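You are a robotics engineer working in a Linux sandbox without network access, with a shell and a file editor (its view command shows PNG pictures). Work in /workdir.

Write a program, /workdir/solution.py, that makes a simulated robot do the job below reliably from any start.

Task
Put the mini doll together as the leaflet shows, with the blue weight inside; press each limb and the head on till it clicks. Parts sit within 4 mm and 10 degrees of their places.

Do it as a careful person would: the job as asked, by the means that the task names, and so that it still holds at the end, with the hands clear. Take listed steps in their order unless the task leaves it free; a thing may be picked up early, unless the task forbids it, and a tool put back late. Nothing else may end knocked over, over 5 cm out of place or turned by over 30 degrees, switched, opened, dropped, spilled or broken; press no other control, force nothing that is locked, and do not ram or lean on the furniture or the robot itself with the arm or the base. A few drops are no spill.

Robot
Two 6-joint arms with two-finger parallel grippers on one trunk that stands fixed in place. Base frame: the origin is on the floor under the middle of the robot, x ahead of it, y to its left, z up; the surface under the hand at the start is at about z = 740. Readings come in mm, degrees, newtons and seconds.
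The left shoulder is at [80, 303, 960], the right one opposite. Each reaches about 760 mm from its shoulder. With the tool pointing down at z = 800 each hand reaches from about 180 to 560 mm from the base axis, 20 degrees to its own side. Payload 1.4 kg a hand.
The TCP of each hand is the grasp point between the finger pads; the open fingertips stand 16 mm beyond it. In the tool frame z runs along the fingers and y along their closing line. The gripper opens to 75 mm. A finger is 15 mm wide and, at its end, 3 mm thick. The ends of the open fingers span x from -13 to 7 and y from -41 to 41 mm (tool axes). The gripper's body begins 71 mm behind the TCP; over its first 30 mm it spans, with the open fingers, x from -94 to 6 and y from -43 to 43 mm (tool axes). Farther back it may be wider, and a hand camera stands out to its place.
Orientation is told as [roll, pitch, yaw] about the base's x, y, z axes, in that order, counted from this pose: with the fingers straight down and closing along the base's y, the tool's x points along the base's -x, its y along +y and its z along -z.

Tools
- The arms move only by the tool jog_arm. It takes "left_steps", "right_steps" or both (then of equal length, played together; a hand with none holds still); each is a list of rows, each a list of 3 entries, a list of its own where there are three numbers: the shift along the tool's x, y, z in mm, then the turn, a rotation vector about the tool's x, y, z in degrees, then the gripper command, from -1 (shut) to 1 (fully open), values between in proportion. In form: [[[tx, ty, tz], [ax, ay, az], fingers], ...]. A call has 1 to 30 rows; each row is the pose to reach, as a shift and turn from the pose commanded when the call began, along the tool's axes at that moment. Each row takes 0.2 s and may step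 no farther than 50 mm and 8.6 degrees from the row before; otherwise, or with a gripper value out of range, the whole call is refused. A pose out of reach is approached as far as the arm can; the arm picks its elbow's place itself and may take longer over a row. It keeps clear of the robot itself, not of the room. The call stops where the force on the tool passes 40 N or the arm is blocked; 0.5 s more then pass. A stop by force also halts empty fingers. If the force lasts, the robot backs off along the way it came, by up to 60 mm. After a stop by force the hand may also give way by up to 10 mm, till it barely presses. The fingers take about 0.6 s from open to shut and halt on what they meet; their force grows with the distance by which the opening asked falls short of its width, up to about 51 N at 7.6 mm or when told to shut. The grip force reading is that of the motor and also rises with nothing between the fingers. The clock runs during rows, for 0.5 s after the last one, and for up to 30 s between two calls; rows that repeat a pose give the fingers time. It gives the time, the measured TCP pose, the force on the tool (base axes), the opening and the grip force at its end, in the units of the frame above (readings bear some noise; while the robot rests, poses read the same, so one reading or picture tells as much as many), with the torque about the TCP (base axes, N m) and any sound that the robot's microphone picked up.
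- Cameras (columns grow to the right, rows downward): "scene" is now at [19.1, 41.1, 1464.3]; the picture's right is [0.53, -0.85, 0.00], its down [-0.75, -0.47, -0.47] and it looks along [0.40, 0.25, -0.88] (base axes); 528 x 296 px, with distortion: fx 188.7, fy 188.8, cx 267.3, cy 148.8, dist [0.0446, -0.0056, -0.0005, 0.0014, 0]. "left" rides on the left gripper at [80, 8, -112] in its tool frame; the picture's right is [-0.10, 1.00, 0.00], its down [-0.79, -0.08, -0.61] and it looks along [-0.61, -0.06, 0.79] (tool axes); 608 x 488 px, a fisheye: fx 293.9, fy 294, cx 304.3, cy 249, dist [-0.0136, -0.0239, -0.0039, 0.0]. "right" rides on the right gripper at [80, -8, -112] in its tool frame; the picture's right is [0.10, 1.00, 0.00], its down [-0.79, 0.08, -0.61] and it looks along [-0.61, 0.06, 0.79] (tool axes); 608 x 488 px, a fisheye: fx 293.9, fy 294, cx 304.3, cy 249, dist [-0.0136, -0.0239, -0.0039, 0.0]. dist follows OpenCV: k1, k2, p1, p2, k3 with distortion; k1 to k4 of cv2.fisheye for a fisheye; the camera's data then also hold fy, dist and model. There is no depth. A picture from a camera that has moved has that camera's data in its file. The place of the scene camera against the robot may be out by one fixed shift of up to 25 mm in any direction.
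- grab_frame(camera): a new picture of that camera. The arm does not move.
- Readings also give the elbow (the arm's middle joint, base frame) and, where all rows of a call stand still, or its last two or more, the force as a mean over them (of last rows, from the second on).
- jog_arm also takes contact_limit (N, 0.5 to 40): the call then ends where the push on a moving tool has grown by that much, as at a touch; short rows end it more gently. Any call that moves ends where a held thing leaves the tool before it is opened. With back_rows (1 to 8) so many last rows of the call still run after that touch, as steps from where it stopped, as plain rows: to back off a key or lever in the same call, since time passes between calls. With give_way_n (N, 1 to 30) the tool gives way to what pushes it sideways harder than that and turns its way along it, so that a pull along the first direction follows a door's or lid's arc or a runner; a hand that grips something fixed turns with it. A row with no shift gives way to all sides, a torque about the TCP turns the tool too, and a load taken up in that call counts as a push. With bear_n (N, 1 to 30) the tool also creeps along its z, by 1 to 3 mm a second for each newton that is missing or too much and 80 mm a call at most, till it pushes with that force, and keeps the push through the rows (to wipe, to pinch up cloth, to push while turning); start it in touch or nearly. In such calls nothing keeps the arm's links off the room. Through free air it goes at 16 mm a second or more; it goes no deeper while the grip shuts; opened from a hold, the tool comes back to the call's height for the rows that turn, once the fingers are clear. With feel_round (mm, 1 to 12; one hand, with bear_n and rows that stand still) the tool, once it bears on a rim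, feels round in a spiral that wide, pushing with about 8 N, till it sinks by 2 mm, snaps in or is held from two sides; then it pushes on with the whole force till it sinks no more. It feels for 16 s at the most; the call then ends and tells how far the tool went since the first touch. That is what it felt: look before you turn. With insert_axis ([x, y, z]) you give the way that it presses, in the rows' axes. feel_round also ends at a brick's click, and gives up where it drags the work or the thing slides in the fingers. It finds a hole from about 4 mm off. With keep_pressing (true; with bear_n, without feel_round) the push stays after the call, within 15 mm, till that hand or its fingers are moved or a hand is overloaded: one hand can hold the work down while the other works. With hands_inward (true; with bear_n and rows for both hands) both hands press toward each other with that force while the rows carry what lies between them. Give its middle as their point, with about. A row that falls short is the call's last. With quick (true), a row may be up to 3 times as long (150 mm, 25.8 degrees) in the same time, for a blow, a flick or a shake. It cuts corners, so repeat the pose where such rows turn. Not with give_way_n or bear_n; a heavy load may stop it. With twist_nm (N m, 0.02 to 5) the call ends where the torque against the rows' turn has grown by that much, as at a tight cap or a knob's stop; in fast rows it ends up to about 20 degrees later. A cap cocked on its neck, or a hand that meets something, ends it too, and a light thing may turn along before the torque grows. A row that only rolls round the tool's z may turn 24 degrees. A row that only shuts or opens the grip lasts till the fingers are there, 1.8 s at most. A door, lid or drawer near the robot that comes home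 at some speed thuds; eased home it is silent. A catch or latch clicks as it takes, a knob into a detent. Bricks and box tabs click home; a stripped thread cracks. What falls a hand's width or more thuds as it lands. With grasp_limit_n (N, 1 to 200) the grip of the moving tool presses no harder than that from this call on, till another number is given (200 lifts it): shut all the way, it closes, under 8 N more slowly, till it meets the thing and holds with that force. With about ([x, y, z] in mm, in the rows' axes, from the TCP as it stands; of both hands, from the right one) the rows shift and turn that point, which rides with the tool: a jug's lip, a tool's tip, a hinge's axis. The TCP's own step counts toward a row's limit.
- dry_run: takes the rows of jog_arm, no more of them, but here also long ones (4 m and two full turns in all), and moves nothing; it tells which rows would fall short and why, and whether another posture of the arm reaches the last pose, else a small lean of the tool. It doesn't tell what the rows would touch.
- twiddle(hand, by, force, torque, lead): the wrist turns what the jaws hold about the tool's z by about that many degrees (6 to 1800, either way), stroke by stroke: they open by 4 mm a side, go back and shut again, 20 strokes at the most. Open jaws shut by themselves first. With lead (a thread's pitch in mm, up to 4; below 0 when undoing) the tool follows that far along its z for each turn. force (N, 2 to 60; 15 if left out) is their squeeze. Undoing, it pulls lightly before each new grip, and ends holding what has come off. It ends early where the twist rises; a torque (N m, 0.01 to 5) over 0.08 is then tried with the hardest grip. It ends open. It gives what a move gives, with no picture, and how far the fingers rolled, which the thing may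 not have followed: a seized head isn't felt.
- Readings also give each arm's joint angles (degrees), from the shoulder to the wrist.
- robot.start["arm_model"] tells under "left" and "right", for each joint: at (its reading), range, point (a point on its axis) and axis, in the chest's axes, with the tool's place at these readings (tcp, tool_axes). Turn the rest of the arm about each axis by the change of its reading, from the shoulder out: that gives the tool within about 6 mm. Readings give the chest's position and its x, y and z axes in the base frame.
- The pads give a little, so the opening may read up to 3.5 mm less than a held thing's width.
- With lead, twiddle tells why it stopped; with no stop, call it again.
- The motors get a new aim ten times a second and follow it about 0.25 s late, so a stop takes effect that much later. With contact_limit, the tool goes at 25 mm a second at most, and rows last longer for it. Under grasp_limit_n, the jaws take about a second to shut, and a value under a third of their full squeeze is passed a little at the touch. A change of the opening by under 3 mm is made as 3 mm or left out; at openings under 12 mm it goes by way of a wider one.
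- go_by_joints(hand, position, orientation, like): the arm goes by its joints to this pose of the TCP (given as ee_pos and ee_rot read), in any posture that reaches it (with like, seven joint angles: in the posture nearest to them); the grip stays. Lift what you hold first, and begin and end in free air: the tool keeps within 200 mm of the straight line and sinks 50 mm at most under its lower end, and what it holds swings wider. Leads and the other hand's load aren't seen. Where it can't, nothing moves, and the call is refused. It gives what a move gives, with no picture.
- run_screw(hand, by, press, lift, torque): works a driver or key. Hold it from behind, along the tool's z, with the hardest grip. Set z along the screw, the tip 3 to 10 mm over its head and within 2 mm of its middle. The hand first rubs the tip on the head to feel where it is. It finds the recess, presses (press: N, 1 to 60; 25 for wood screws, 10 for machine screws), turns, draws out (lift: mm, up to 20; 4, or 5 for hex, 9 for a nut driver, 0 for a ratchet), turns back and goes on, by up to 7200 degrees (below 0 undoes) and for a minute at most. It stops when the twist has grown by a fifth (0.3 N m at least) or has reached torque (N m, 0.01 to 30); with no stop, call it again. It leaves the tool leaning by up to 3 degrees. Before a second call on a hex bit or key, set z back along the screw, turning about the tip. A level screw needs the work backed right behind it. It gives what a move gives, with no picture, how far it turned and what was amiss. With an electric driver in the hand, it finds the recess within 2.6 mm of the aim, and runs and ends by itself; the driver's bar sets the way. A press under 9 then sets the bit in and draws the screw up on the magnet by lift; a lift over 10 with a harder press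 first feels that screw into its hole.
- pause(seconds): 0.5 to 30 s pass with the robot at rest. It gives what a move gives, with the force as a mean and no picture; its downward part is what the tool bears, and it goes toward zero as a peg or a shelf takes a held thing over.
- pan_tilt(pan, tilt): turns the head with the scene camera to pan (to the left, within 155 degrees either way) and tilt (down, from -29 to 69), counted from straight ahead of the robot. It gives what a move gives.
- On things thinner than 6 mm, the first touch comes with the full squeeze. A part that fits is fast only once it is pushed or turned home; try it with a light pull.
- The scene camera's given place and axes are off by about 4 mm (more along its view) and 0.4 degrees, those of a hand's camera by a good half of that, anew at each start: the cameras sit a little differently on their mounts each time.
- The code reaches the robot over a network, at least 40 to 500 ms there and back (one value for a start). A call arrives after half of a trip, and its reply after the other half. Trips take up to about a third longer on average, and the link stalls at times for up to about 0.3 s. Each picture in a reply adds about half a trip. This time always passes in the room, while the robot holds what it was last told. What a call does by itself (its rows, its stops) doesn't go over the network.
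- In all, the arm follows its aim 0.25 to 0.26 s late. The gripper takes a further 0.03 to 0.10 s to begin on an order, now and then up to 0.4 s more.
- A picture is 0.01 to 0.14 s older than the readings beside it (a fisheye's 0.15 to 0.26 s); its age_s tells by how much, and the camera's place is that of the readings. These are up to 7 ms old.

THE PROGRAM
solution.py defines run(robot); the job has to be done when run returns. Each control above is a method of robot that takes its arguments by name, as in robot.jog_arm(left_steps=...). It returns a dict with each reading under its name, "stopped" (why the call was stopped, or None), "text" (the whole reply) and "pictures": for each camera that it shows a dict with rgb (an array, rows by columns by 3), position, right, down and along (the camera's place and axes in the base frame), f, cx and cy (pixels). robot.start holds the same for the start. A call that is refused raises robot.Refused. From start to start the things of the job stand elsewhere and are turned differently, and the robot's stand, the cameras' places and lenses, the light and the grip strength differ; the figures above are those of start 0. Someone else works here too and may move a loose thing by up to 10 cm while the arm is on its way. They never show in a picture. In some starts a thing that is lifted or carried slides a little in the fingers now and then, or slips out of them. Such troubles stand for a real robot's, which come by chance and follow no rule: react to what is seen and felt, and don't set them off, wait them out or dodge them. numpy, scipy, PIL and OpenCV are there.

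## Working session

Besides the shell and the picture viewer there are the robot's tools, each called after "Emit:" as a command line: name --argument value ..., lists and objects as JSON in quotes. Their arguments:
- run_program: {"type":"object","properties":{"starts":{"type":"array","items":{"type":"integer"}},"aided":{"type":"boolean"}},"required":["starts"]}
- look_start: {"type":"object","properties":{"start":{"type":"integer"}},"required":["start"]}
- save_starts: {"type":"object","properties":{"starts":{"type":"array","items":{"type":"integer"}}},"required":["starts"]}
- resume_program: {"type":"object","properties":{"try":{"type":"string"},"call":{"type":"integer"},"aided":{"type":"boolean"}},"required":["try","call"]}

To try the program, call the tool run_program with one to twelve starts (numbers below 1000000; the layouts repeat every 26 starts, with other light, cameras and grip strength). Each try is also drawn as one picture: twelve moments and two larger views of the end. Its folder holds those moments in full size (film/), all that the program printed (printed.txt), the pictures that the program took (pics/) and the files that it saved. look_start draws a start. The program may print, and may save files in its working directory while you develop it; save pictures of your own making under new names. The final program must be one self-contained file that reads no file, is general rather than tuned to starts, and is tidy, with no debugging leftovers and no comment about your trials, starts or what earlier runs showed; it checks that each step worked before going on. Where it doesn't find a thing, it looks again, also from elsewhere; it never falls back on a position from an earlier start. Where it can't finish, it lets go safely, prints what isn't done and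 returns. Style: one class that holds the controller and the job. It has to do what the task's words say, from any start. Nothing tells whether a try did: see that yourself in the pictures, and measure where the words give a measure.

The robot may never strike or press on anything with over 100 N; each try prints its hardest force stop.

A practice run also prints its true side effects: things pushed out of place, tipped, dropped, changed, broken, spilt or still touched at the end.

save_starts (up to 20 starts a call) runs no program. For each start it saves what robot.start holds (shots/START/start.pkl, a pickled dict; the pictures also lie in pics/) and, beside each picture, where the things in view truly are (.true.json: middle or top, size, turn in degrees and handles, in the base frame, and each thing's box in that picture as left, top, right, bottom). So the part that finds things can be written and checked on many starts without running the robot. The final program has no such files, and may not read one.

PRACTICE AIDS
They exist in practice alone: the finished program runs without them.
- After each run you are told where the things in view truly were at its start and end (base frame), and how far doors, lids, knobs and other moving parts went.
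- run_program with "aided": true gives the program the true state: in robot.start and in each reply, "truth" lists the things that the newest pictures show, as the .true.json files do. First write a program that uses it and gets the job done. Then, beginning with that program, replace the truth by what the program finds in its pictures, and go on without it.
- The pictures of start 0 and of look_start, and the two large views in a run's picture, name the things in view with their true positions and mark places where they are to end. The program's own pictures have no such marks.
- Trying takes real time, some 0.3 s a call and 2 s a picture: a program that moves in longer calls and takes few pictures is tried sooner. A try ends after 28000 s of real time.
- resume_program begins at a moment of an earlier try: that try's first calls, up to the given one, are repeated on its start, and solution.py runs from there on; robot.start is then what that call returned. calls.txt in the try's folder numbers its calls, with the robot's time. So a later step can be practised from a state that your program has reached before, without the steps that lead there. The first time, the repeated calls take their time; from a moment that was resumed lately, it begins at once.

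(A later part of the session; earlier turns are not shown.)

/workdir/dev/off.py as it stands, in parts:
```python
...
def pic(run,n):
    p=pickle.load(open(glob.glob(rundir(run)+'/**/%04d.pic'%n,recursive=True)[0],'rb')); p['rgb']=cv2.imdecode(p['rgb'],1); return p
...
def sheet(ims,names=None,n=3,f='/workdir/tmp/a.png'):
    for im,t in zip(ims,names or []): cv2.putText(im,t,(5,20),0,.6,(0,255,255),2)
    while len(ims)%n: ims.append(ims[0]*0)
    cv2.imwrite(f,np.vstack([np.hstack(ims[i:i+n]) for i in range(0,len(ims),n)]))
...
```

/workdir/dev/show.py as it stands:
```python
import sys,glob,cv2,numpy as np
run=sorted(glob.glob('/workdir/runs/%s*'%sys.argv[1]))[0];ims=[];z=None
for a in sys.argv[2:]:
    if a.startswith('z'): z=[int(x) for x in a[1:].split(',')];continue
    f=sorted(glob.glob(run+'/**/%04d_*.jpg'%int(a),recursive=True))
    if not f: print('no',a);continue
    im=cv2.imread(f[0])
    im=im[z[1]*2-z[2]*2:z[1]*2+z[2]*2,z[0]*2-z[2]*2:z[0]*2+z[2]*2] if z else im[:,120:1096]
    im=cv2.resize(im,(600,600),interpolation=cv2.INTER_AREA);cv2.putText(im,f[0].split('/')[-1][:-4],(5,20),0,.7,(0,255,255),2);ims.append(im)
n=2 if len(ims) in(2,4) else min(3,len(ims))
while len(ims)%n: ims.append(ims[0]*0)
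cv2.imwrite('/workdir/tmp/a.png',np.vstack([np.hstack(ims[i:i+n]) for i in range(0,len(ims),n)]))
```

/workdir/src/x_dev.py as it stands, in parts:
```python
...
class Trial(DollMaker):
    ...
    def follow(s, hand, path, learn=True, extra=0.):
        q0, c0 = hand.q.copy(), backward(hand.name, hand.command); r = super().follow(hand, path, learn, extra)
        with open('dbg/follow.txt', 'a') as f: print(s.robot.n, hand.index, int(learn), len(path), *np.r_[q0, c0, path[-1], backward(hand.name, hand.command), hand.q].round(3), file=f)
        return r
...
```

Emit:
run_program --starts '[10]' --aided true

```text
start 10: the program crashed; ended at 212 s after 127 calls; force stops 0; side effects: md leg b is still touched; picture: runs/030_start10/film.png
truly, at the start (base frame, mm): mini doll torso middle [464.0, 153.0, 788.0], turned -141.0 degrees; body weight middle [543.0, 154.0, 781.0], turned -44.0 degrees; mini doll leg middle [435.0, 289.0, 758.0], turned 23.0 degrees; mini doll leg middle [455.0, -4.0, 758.0], turned 14.0 degrees; mini doll arm middle [668.0, 327.0, 750.0], turned -144.0 degrees; mini doll arm middle [552.0, 3.0, 750.0], turned 165.0 degrees; mini doll head middle [646.0, 204.0, 774.0], turned 57.0 degrees; magnetic soother middle [607.0, -91.0, 748.0], turned 166.0 degrees; pink baby t-shirt middle [583.0, -450.0, 742.0], its own corners (two of the hem, then the upper outer ends) [[416.0, -603.0, 742.0], [388.0, -335.0, 745.0], [649.0, -233.0, 743.0], [693.0, -649.0, 743.0]], the middle of its top edge [743.0, -433.0, 742.0], 100% lying open
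truly, at the end (base frame, mm): mini doll torso middle [466.0, 104.0, 788.0], turned -95.0 degrees; body weight middle [466.0, 104.0, 805.0], turned -24.0 degrees; mini doll leg middle [435.0, 289.0, 758.0], turned 23.0 degrees; mini doll leg middle [454.0, -1.0, 758.0], turned 96.0 degrees; mini doll arm middle [668.0, 327.0, 750.0], turned -144.0 degrees; mini doll arm middle [552.0, 3.0, 750.0], turned 165.0 degrees; mini doll head middle [646.0, 204.0, 774.0], turned 57.0 degrees; magnetic soother middle [607.0, -91.0, 748.0], turned 166.0 degrees; leaflet middle [834.0, 150.0, 873.0], turned -86.0 degrees
/20 head:0.95/62/0 !weigh:0.00/32/0 leg:0.87/109/0 leg:0.86/258/1 lefta:0.88/161/0 !right:0.14/35/0 sooth:0.73/64/0
#119 look right True torso:0.72/615/5 head:0.94/59/0 !weigh:0.00/27/0 leg:0.79/112/0 leg:0.73/247/0 lefta:0.97/101/0 sooth:0.77/62/0
#121 look right True torso:0.66/488/3 head:0.74/57/0 leg:0.78/109/0 leg:0.65/225/1 lefta:0.93/78/0 sooth:0.77/61/0
#123 look right True torso:0.63/481/0 !head:0.52/38/0 leg:0.83/107/0 leg:0.57/248/0 lefta:0.85/51/0 sooth:0.75/60/0
#125 look right False torso:0.67/528/0 head:0.73/60/0 leg:0.79/109/0 !leg:0.35/157/1 sooth:0.72/60/0
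#126 look right False torso:0.65/530/0 head:0.73/61/0 leg:0.73/107/0 !leg:0.47/146/4 sooth:0.72/60/0
#127 look right False torso:0.68/534/0 head:0.72/61/0 leg:0.77/107/0 !leg:0.46/146/0 sooth:0.74/60/0
Setback: the leg doesn't show in the hand
Traceback (most recent call last):
  File "solution.py", line 1857, in run
    self.assemble(plan)
    ~~~~~~~~~~~~~^^^^^^
  File "solution.py", line 1968, in assemble
    s.say('JOB', plan.job.kind); super().assemble(plan); s.say('done', plan.job.kind, twist_of(inverse(plan.seat) @ plan.part.pose))
                                 ~~~~~~~~~~~~~~~~^^^^^^
  File "solution.py", line 1818, in assemble
    self.pick(hand, part, plan.grasp)
    ~~~~~~~~~^^^^^^^^^^^^^^^^^^^^^^^^
  File "solution.py", line 1956, in pick
    s.say('PICK', hand.name, part.kind, 'at', twist_of(s.where(part)), 'tilt %.0f' % tilt_of(s.where(part) @ grasp)); super().pick(hand, part, grasp)
                                                                                                                      ~~~~~~~~~~~~^^^^^^^^^^^^^^^^^^^
  File "solution.py", line 1701, in pick
    self.inspect(hand, part)
    ~~~~~~~~~~~~^^^^^^^^^^^^
  File "solution.py", line 1695, in inspect
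    raise Setback("the %s doesn't show in the hand" % part.kind)
<run_path>.Setback: the leg doesn't show in the hand

During handling of the above exception, another exception occurred:

Traceback (most recent call last):
  File "solution.py", line 1974, in run
    Trial(robot).run()
    ~~~~~~~~~~~~~~~~^^
  File "solution.py", line 1861, in run
    self.free_hands()
    ~~~~~~~~~~~~~~~^^
  File "solution.py", line 1845, in free_hands
    raise RuntimeError("setback")
RuntimeError: setback
```

```bash
cd /workdir; cut -c1-200 runs/030*/printed.txt | head -100
```

```text
#8 look left True head:0.85/102/0 weigh:0.95/18/0 leg:0.97/118/0 right:0.92/83/0
#10 look left True torso:0.81/298/0 head:0.85/114/0 leg:0.98/136/0 leg:0.91/118/0 lefta:0.90/116/0 right:0.94/94/0
#12 look left True torso:0.80/367/0 weigh:0.92/82/0 leg:0.97/130/2 leg:0.94/134/1 lefta:0.95/112/1 sooth:0.97/33/0
#14 look left True head:0.90/132/1 weigh:0.91/115/0 leg:0.96/162/3 lefta:0.95/133/0 sooth:0.94/41/0
#16 look left True torso:0.81/390/0 head:0.82/131/1 weigh:0.91/110/0 leg:0.99/125/0 leg:0.89/140/0 lefta:0.89/136/0 right:0.95/119/0
#19 look right True 
#21 look right True torso:0.80/219/4 head:0.85/88/0 weigh:0.99/83/2 leg:0.81/84/0 leg:0.92/109/0 lefta:0.93/98/1
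#23 look right True torso:0.82/179/12 leg:0.95/127/8 lefta:0.94/113/0
#25 look right True torso:0.80/324/12 weigh:0.96/109/1 leg:0.95/158/0 lefta:0.94/140/0 sooth:0.96/43/0
#27 look right True leg:0.89/136/2 lefta:0.93/115/0 sooth:0.96/39/0
#28 PICK right torso at [453.26 152.4  740.36   0.18   0.22 128.16] tilt 32
#30 look right True torso:0.83/719/0 head:0.87/83/2 weigh:0.94/192/4 leg:0.93/218/3 right:0.86/124/2
#32 look right True torso:0.87/753/5 head:0.85/57/0 weigh:0.90/118/1 leg:0.85/172/0 right:0.91/89/0
#34 look right True torso:0.85/589/4 head:0.83/37/0 weigh:0.88/73/0 leg:0.84/150/0 right:0.84/45/0
#36 look right True torso:0.85/549/5 weigh:0.96/36/0 leg:0.86/138/0 right:0.90/38/0
#42 settle right False 6 [-1.83 -1.92 -4.24 -0.64 -0.39  0.14] bias [ 0.    0.04 -0.22  0.06  0.    0.  ] band [0.25 0.52 0.34 0.33 0.42 0.33]
#44 look right True torso:0.85/478/3 head:0.81/92/1 weigh:0.89/112/10 leg:0.78/194/0
#45 picked 47.6 [-4.24  3.43 -1.33 -0.06  0.42 -0.34]
#45 PUT [457.79 104.88 740.     0.     0.   174.38]
#47 look right True torso:0.88/485/0 head:0.89/209/0 weigh:0.66/222/14 right:0.81/136/0
#49 look right True torso:0.92/458/0 head:0.87/245/1 weigh:0.96/228/7 right:0.82/113/0
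#58 look right True torso:0.89/622/0 head:0.87/235/0 weigh:0.94/120/0 right:0.81/106/0
#60 look right True torso:0.76/728/7 head:0.83/221/12 weigh:0.96/222/4 !leg:0.04/151/0 !right:0.00/128/0
#60 put [-1.98 -3.69  0.18  0.02 -0.15 -0.37]
#60 JOB weight
#60 PICK left weight at [537.33 159.07 740.24   0.06   0.11   1.9 ] tilt 16
#63 look left True !torso:0.09/449/0 head:0.88/242/1 weigh:0.81/170/1 !leg:0.34/90/4 lefta:0.82/171/0
#65 look left True torso:0.75/423/2 head:0.85/283/0 weigh:0.82/215/5 !leg:0.40/33/0 lefta:0.77/190/1
#67 look left True torso:0.69/371/2 head:0.86/316/1 weigh:0.82/242/2 !leg:0.41/48/0 lefta:0.78/186/0
#69 look left True torso:0.69/344/4 head:0.86/337/4 weigh:0.84/252/4 !leg:0.24/43/0 lefta:0.74/190/1
#73 look left True torso:0.73/488/1 head:0.85/338/7 weigh:0.62/186/0 lefta:0.66/84/0
#74 picked 19.5 [ 1.8  -0.82  0.99 -0.22  0.08 -0.37]
#76 look left True torso:0.72/433/5 head:0.90/172/3 weigh:0.78/186/0 leg:0.91/149/1 lefta:0.86/127/0
#77 look left True torso:0.72/432/0 head:0.92/172/0 weigh:0.78/182/0 leg:0.92/149/1 lefta:0.88/127/0
#79 look right True torso:0.77/463/9 head:0.93/83/2 weigh:0.87/179/1 leg:0.92/141/8 leg:0.95/106/2 lefta:0.95/130/0 sooth:0.85/48/0
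#80 look left True torso:0.73/434/0 head:0.91/173/0 weigh:0.77/182/0 leg:0.91/147/0 lefta:0.86/128/0
#80 read [  0.15   3.45 107.64] seen [  0.02   3.22 107.03   0.98   0.61   1.79] F [ 4.3 -1.   0.8]
#82 look right True torso:0.78/461/0 head:0.93/67/0 weigh:0.91/171/0 leg:0.92/143/0 leg:0.98/108/0 lefta:0.94/129/0 sooth:0.84/48/0
#83 look left True torso:0.68/459/1 head:0.91/178/0 weigh:0.77/182/0 leg:0.95/141/0 lefta:0.84/143/0
#83 read [-2.1   2.94 99.85] seen [-1.84  3.36 99.8   0.54 -0.03  0.47] F [ 4.  -1.3  0.1]
#86 look right True torso:0.78/435/0 head:0.90/52/0 weigh:0.93/171/0 leg:0.92/143/0 leg:0.97/109/0 lefta:0.94/129/0 sooth:0.88/48/0
#87 look left True torso:0.68/470/0 head:0.91/184/1 weigh:0.71/182/0 leg:0.89/151/0 lefta:0.82/151/0
#87 read [-1.4   0.07 83.79] seen [-1.48  0.02 83.59  0.16  0.19  1.78] F [ 3.1 -1.4 -0.5]
#90 look right True torso:0.78/430/0 head:0.91/51/0 weigh:0.93/167/1 leg:0.91/143/0 leg:0.98/109/0 lefta:0.95/127/0 sooth:0.87/48/0
#91 look left True torso:0.69/482/3 head:0.92/184/0 weigh:0.67/183/0 leg:0.90/143/0 lefta:0.87/167/0 sooth:0.95/23/0
#91 read [-0.78 -0.01 83.46] seen [-1.83 -0.51 83.39  0.08  0.29  0.95] F [ 2.4 -1.1  0. ]
#94 look right True torso:0.71/428/0 head:0.94/53/0 weigh:0.93/142/2 leg:0.93/145/0 leg:0.97/109/0 lefta:0.89/127/0 sooth:0.85/48/0
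#95 look left True torso:0.62/493/7 head:0.92/189/3 weigh:0.71/182/0 leg:0.93/146/0 lefta:0.87/169/0 sooth:0.97/21/0
#95 read [ 1.8   2.2  79.32] seen [ 0.62  0.99 79.75  0.25  0.3  -0.46] F [-2.2  0.8 -1. ]
#98 look right True torso:0.78/442/0 head:0.94/51/0 weigh:0.93/167/1 leg:0.92/143/0 leg:0.98/111/0 lefta:0.94/127/0 sooth:0.85/48/0
#99 look left True torso:0.68/465/1 head:0.90/185/0 weigh:0.77/183/0 leg:0.88/145/0 lefta:0.83/163/0 sooth:0.95/21/0
#99 read [ 1.31 -0.9  86.52] seen [ 1.7  -0.05 86.53  0.14  0.08  0.22] F [ 1.2 -1.  -0.1]
#102 look right True torso:0.78/434/0 head:0.91/52/0 weigh:0.93/166/1 leg:0.92/143/0 leg:0.97/111/0 lefta:0.93/127/0 sooth:0.85/48/0
#103 look left True torso:0.67/483/0 head:0.91/187/0 weigh:0.74/182/0 leg:0.89/146/0 lefta:0.89/164/0 sooth:0.98/21/0
#103 read [ 1.37  1.4  84.24] seen [ 1.33  1.12 83.67  0.19  0.07  0.27] F [ 3.4 -1.2 -0.5]
#106 look right True torso:0.77/433/0 head:0.92/52/0 weigh:0.93/166/2 leg:0.91/144/0 leg:0.98/113/0 lefta:0.90/126/0 sooth:0.89/48/0
#107 look left True torso:0.67/479/3 head:0.91/186/2 weigh:0.76/183/0 leg:0.86/146/0 lefta:0.85/165/0 sooth:0.97/21/0
#107 read [-0.07  0.18 84.1 ] seen [ 1.02  0.89 84.63  0.25  0.06  0.41] F [-0.4  0.1  0.3]
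#109 look right True torso:0.71/430/0 head:0.94/52/0 weigh:0.94/134/0 leg:0.91/143/0 leg:0.97/113/0 lefta:0.93/126/0 sooth:0.90/48/0
#110 look left True torso:0.60/497/0 head:0.89/188/0 weigh:0.72/134/0 leg:0.90/148/0 lefta:0.86/159/0 sooth:0.96/21/0
#110 read [-0.98 -0.3  75.14] seen [-0.33  0.96 74.88  0.04  0.07 -0.34] F [1.6 0.2 0.1]
#113 look left False torso:0.58/710/0 head:0.86/181/0 !weigh:0.15/53/0 leg:0.66/133/0 lefta:0.73/134/0
#114 done weight [0. 0. 0. 0. 0. 0.]
#114 JOB leg
#114 PICK right leg at [ 485.02    3.52  753.08   -0.61   -1.55 -173.95] tilt 48
#117 look right True torso:0.68/559/20 head:0.95/62/0 !weigh:0.00/32/0 leg:0.87/109/0 leg:0.86/258/1 lefta:0.88/161/0 !right:0.14/35/0 sooth:0.73/64/0
#119 look right True torso:0.72/615/5 head:0.94/59/0 !weigh:0.00/27/0 leg:0.79/112/0 leg:0.73/247/0 lefta:0.97/101/0 sooth:0.77/62/0
#121 look right True torso:0.66/488/3 head:0.74/57/0 leg:0.78/109/0 leg:0.65/225/1 lefta:0.93/78/0 sooth:0.77/61/0
#123 look right True torso:0.63/481/0 !head:0.52/38/0 leg:0.83/107/0 leg:0.57/248/0 lefta:0.85/51/0 sooth:0.75/60/0
#125 look right False torso:0.67/528/0 head:0.73/60/0 leg:0.79/109/0 !leg:0.35/157/1 sooth:0.72/60/0
#126 look right False torso:0.65/530/0 head:0.73/61/0 leg:0.73/107/0 !leg:0.47/146/4 sooth:0.72/60/0
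#127 look right False torso:0.68/534/0 head:0.72/61/0 leg:0.77/107/0 !leg:0.46/146/0 sooth:0.74/60/0
Setback: the leg doesn't show in the hand
Traceback (most recent call last):
  File "solution.py", line 1857, in run
    self.assemble(plan)
    ~~~~~~~~~~~~~^^^^^^
  File "solution.py", line 1968, in assemble
    s.say('JOB', plan.job.kind); super().assemble(plan); s.say('done', plan.job.kind, twist_of(inverse(plan.seat) @ plan.part.pose))
                                 ~~~~~~~~~~~~~~~~^^^^^^
  File "solution.py", line 1818, in assemble
    self.pick(hand, part, plan.grasp)
    ~~~~~~~~~^^^^^^^^^^^^^^^^^^^^^^^^
  File "solution.py", line 1956, in pick
    s.say('PICK', hand.name, part.kind, 'at', twist_of(s.where(part)), 'tilt %.0f' % tilt_of(s.where(part) @ grasp)); super().pick(hand, part, grasp)
                                                                                                                      ~~~~~~~~~~~~^^^^^^^^^^^^^^^^^^^
  File "solution.py", line 1701, in pick
    self.inspect(hand, part)
    ~~~~~~~~~~~~^^^^^^^^^^^^
  File "solution.py", line 1695, in inspect
    raise Setback("the %s doesn't show in the hand" % part.kind)
<run_path>.Setback: the leg doesn't show in the hand

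During handling of the above exception, another exception occurred:

Traceback (most recent call last):
```

View /workdir/runs/030_start10/film.png

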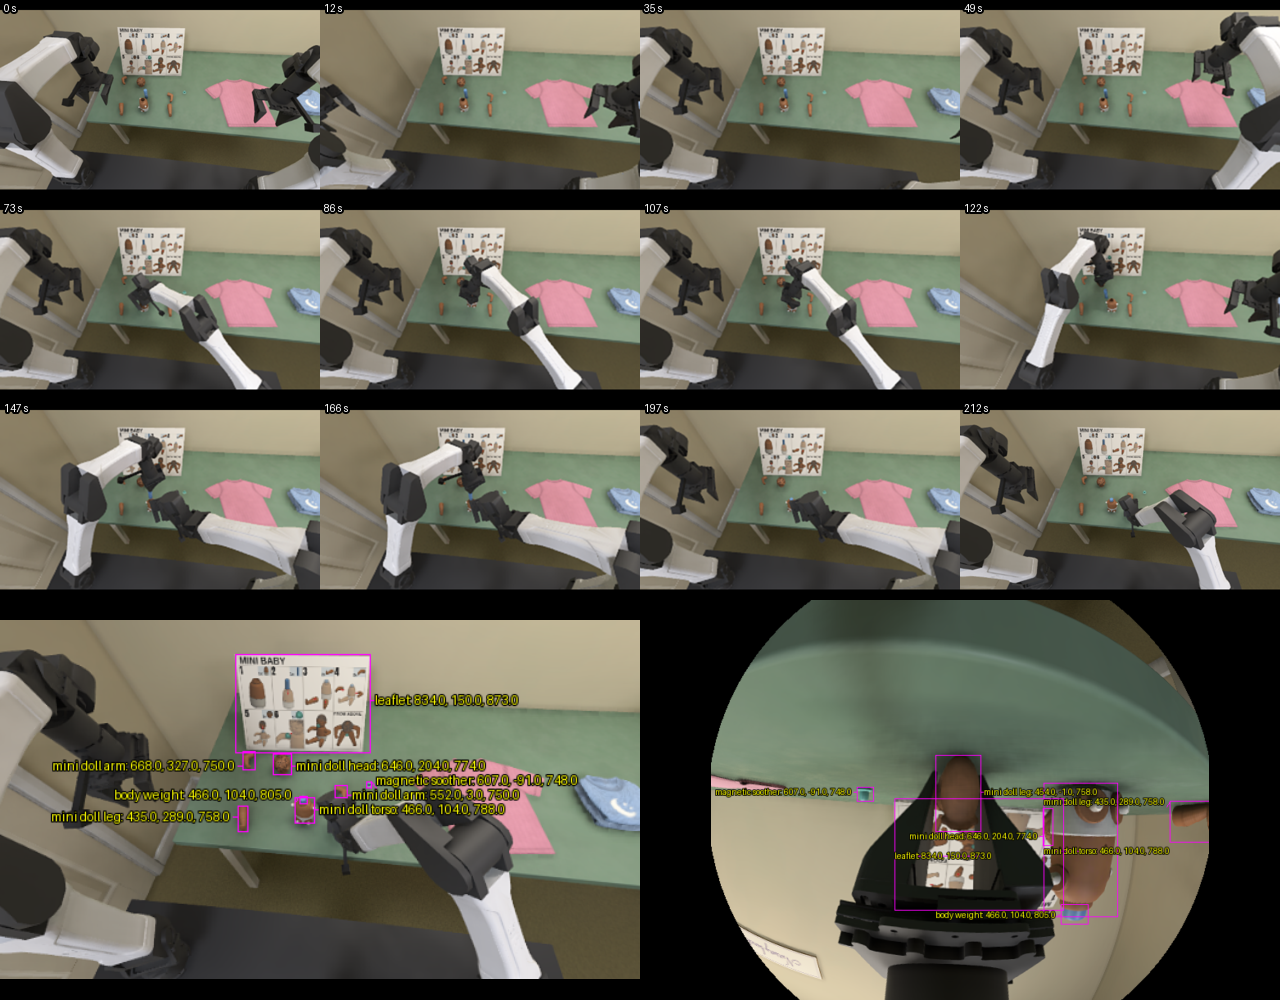

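```bash
cd /workdir; python3 dev/show.py 030 z304,260,130 119 121 123 125 113 109; cp tmp/a.png tmp/b.png; ls pics dbg runs/007*/ runs/008*/ runs/005*/ | head -60
```

```text
dbg:
0000.pic
0000.pkl
0000_left.jpg
0000_right.jpg

pics:

runs/005_start0/:
calls.txt
film
film.png
log.pkl
pics
printed.txt
solution.py

runs/007_start16/:
calls.txt
film
film.png
log.pkl
pics
printed.txt
solution.py

runs/008_start0/:
calls.txt
film
film.png
log.pkl
pics
printed.txt
solution.py
```

View /workdir/tmp/b.png

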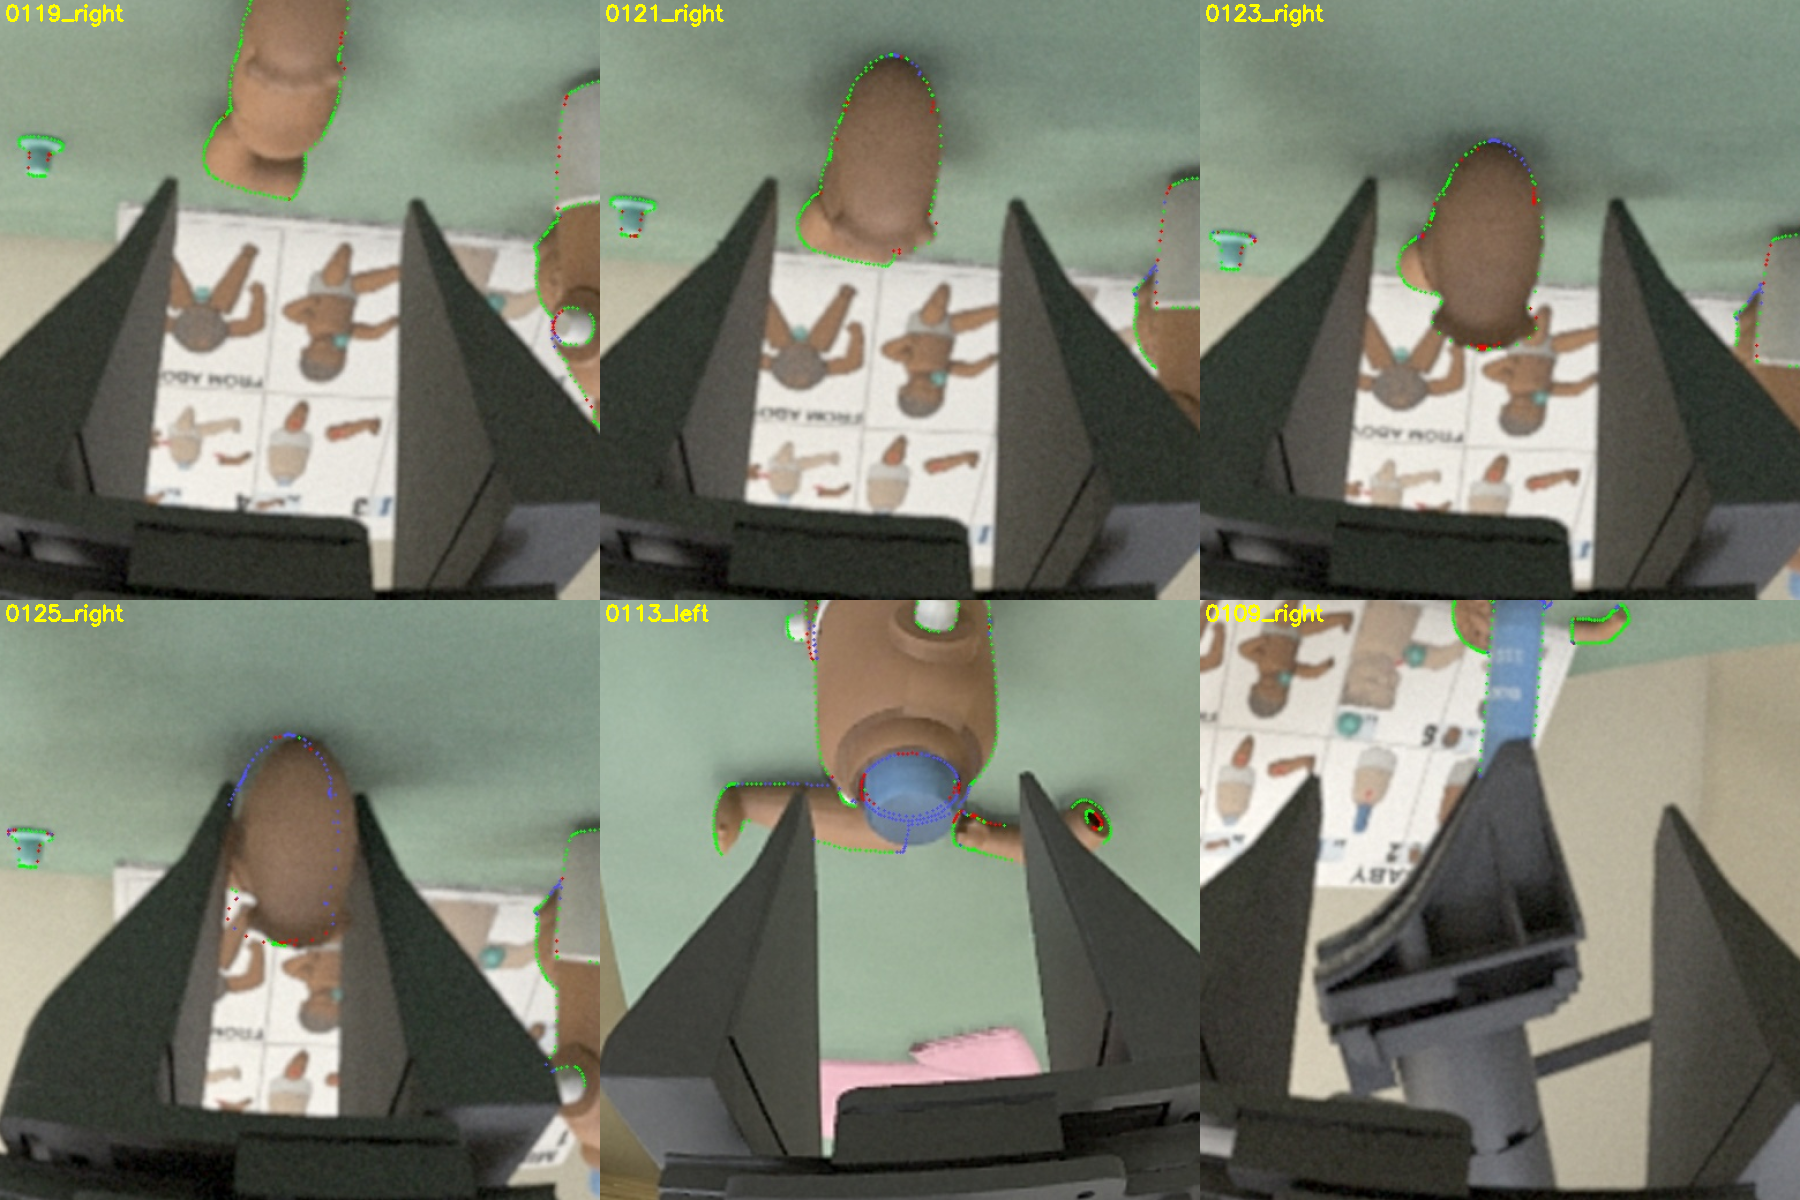

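```bash
cd /workdir; cat > dev/fl.py <<'E'
import sys,glob,numpy as np
np.set_printoptions(precision=2,suppress=True,linewidth=200)
D=np.loadtxt(glob.glob('/workdir/runs/%s*/dbg/follow.txt'%sys.argv[1])[0])
for r in D:
    if int(sys.argv[2])<=r[0]<=int(sys.argv[3]):
        q0,c0,g,c1,q1=r[4:].reshape(5,6); print(int(r[0]),int(r[1]),'n%d'%r[3],'want',g-q0,'miss',q1-g,'lag',c1-q1, 'q',q1.round())
E
python3 dev/fl.py 030 33 42; python3 dev/fl.py 030 81 108; cd dev; python3 - <<'E'
from off import *
ims=[]
for n,c in((109,(300,185)),(106,(300,185))):
    p=pic('030',n); im=p['rgb'][...,::-1]; ims.append(cv2.resize(im[90:290,140:380][::-1,::-1],None,fx=4,fy=4,interpolation=cv2.INTER_CUBIC))
sheet(ims,n=2)
E
```

```text
33 1 n5 want [ 0.23  1.14  3.06 -4.93 -0.01  0.17] miss [-0.14 -0.81  1.67 -0.52 -0.06 -0.09] lag [ 0.14  1.67 -1.34  0.18  0.06  0.09] q [50. 64. 51. 28. 91. -2.]
35 1 n5 want [ 0.09  1.84 -0.35 -1.74 -0.09  0.14] miss [-0.14 -0.15  0.44  0.17 -0.07 -0.11] lag [ 0.14  1.13 -0.23 -0.4   0.07  0.11] q [50. 65. 51. 27. 91. -2.]
37 1 n3 want [ 0.    0.    0.   -0.56 -0.34  0.  ] miss [-0.08  0.04 -0.27  0.5   0.08 -0.05] lag [ 0.08  0.    0.05 -0.67 -0.4   0.05] q [50. 65. 51. 27. 90. -2.]
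38 1 n3 want [ 0.    0.    0.   -0.13 -0.34  0.12] miss [ 0.02 -0.14 -0.26 -0.07  0.19  0.  ] lag [-0.02  0.17  0.03 -0.6  -0.59  0.23] q [50. 65. 50. 26. 90. -2.]
39 1 n3 want [0.   0.31 0.   0.2  0.   0.31] miss [-0.03 -0.09  0.14 -0.46 -0.05 -0.25] lag [ 0.03  1.   -0.36  0.75  0.05  0.48] q [50. 65. 51. 26. 90. -2.]
40 1 n3 want [ 0.    0.    0.    0.38 -0.13  0.  ] miss [-0.09 -0.01 -0.76  1.3  -0.19 -0.1 ] lag [ 0.09  0.05  0.54 -0.55 -0.13  0.1 ] q [50. 65. 50. 28. 90. -2.]
41 1 n3 want [ 0.    0.38  0.   -0.67 -0.15  0.  ] miss [ 0.   -0.    0.02  0.26  0.15  0.  ] lag [-0.    0.91 -0.25 -0.43 -0.29 -0.  ] q [50. 66. 50. 27. 90. -2.]
42 1 n3 want [ 0.    0.    0.   -0.31  0.    0.44] miss [ 0.04 -0.03 -0.76  0.31  0.14 -0.06] lag [-0.04  0.07  0.54 -0.74 -0.14  0.29] q [50. 66. 49. 27. 90. -2.]
81 0 n1 want [ 0.17 -1.07  3.14 -2.94 -0.49 -1.57] miss [ 0.05 -0.25  0.64  0.09  0.17  0.05] lag [ 0.2  -0.8  -0.23 -0.51 -0.59 -0.38] q [ 25.  35.  68.  64.  79. -40.]
84 0 n2 want [-0.11  0.43  0.89 -1.62 -0.48 -0.5 ] miss [-0.1   0.21  0.27 -0.07  0.05  0.18] lag [-0.15  0.43  0.03 -0.37 -0.51 -0.52] q [ 25.  35.  69.  62.  78. -41.]
85 0 n5 want [ 0.1  -0.16  1.7  -1.95 -0.04 -0.18] miss [ 0.13 -0.01  0.06  0.09  0.05  0.18] lag [ 0.11 -1.    0.17 -0.52 -0.08 -0.56] q [ 25.  35.  71.  60.  78. -41.]
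88 0 n3 want [-0.24  0.14 -2.37  2.38 -0.37 -2.02] miss [-0.12  0.19  0.38 -0.05 -0.22  0.11] lag [-0.11  0.41 -1.01  0.44 -0.25 -0.5 ] q [ 25.  35.  69.  62.  78. -42.]
89 0 n5 want [ 0.12 -0.15  1.61 -1.99  0.23 -0.11] miss [ 0.11  0.12 -0.09  0.27 -0.14 -0.1 ] lag [ 0.15 -1.14  0.29 -0.69  0.56 -0.31] q [ 25.  35.  71.  61.  78. -43.]
92 0 n3 want [-0.4   0.2  -2.5   2.33 -0.09 -1.39] miss [ 0.08  0.    0.59 -0.3  -0.09  0.26] lag [-0.29  0.55 -1.31  0.7  -0.33 -0.67] q [ 25.  36.  69.  63.  78. -44.]
93 0 n5 want [-0.07  0.04  1.41 -1.73  0.1  -0.25] miss [-0.07  0.4   0.38 -0.24  0.08  0.06] lag [-0.16  0.15 -0.21 -0.16  0.35 -0.53] q [ 25.  36.  71.  61.  78. -44.]
96 0 n4 want [ 0.02 -0.23 -2.61  2.36  0.16  0.47] miss [0.02 0.06 0.05 0.4  0.1  0.03] lag [-0.   -1.09 -0.89  0.07  0.33  0.26] q [ 25.  36.  68.  64.  78. -43.]
97 0 n6 want [-0.   -0.03  1.95 -2.44 -0.09 -0.03] miss [ 0.02  0.04 -0.63  0.62 -0.13  0.06] lag [-0.01 -0.28  0.8  -1.05 -0.28 -0.15] q [ 25.  36.  69.  62.  78. -43.]
100 0 n2 want [ 0.1  -0.37 -0.87  1.1  -0.05 -0.11] miss [ 0.1   0.24  0.2  -0.2  -0.07 -0.1 ] lag [ 0.15 -1.28 -1.05  0.58 -0.34 -0.37] q [ 25.  36.  69.  63.  78. -44.]
101 0 n5 want [-0.09 -0.18  1.75 -1.82  0.07  0.1 ] miss [-0.12 -0.   -0.06  0.23  0.16 -0.  ] lag [-0.11 -1.09  0.22 -0.64  0.25  0.29] q [ 25.  35.  70.  61.  78. -44.]
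104 0 n3 want [ 0.3  -0.16 -1.84  1.81 -0.06  0.05] miss [-0.   -0.17  0.58 -0.24 -0.03  0.15] lag [ 0.23 -0.92 -1.47  0.67 -0.36  0.14] q [ 25.  35.  69.  63.  78. -43.]
105 0 n6 want [ 0.01  0.22  1.39 -1.78  0.04 -0.15] miss [-0.13  0.16 -0.29  0.41 -0.02 -0.09] lag [ 0.12  0.39  0.41 -0.81  0.03 -0.37] q [ 25.  36.  70.  61.  78. -44.]
108 0 n9 want [ 0.23  0.02  2.17 -2.39 -0.15 -0.16] miss [ 0.1  -0.03  0.01  0.23  0.13 -0.2 ] lag [ 0.13 -0.22  0.11 -0.63 -0.52 -0.26] q [ 25.  36.  72.  59.  78. -44.]
```

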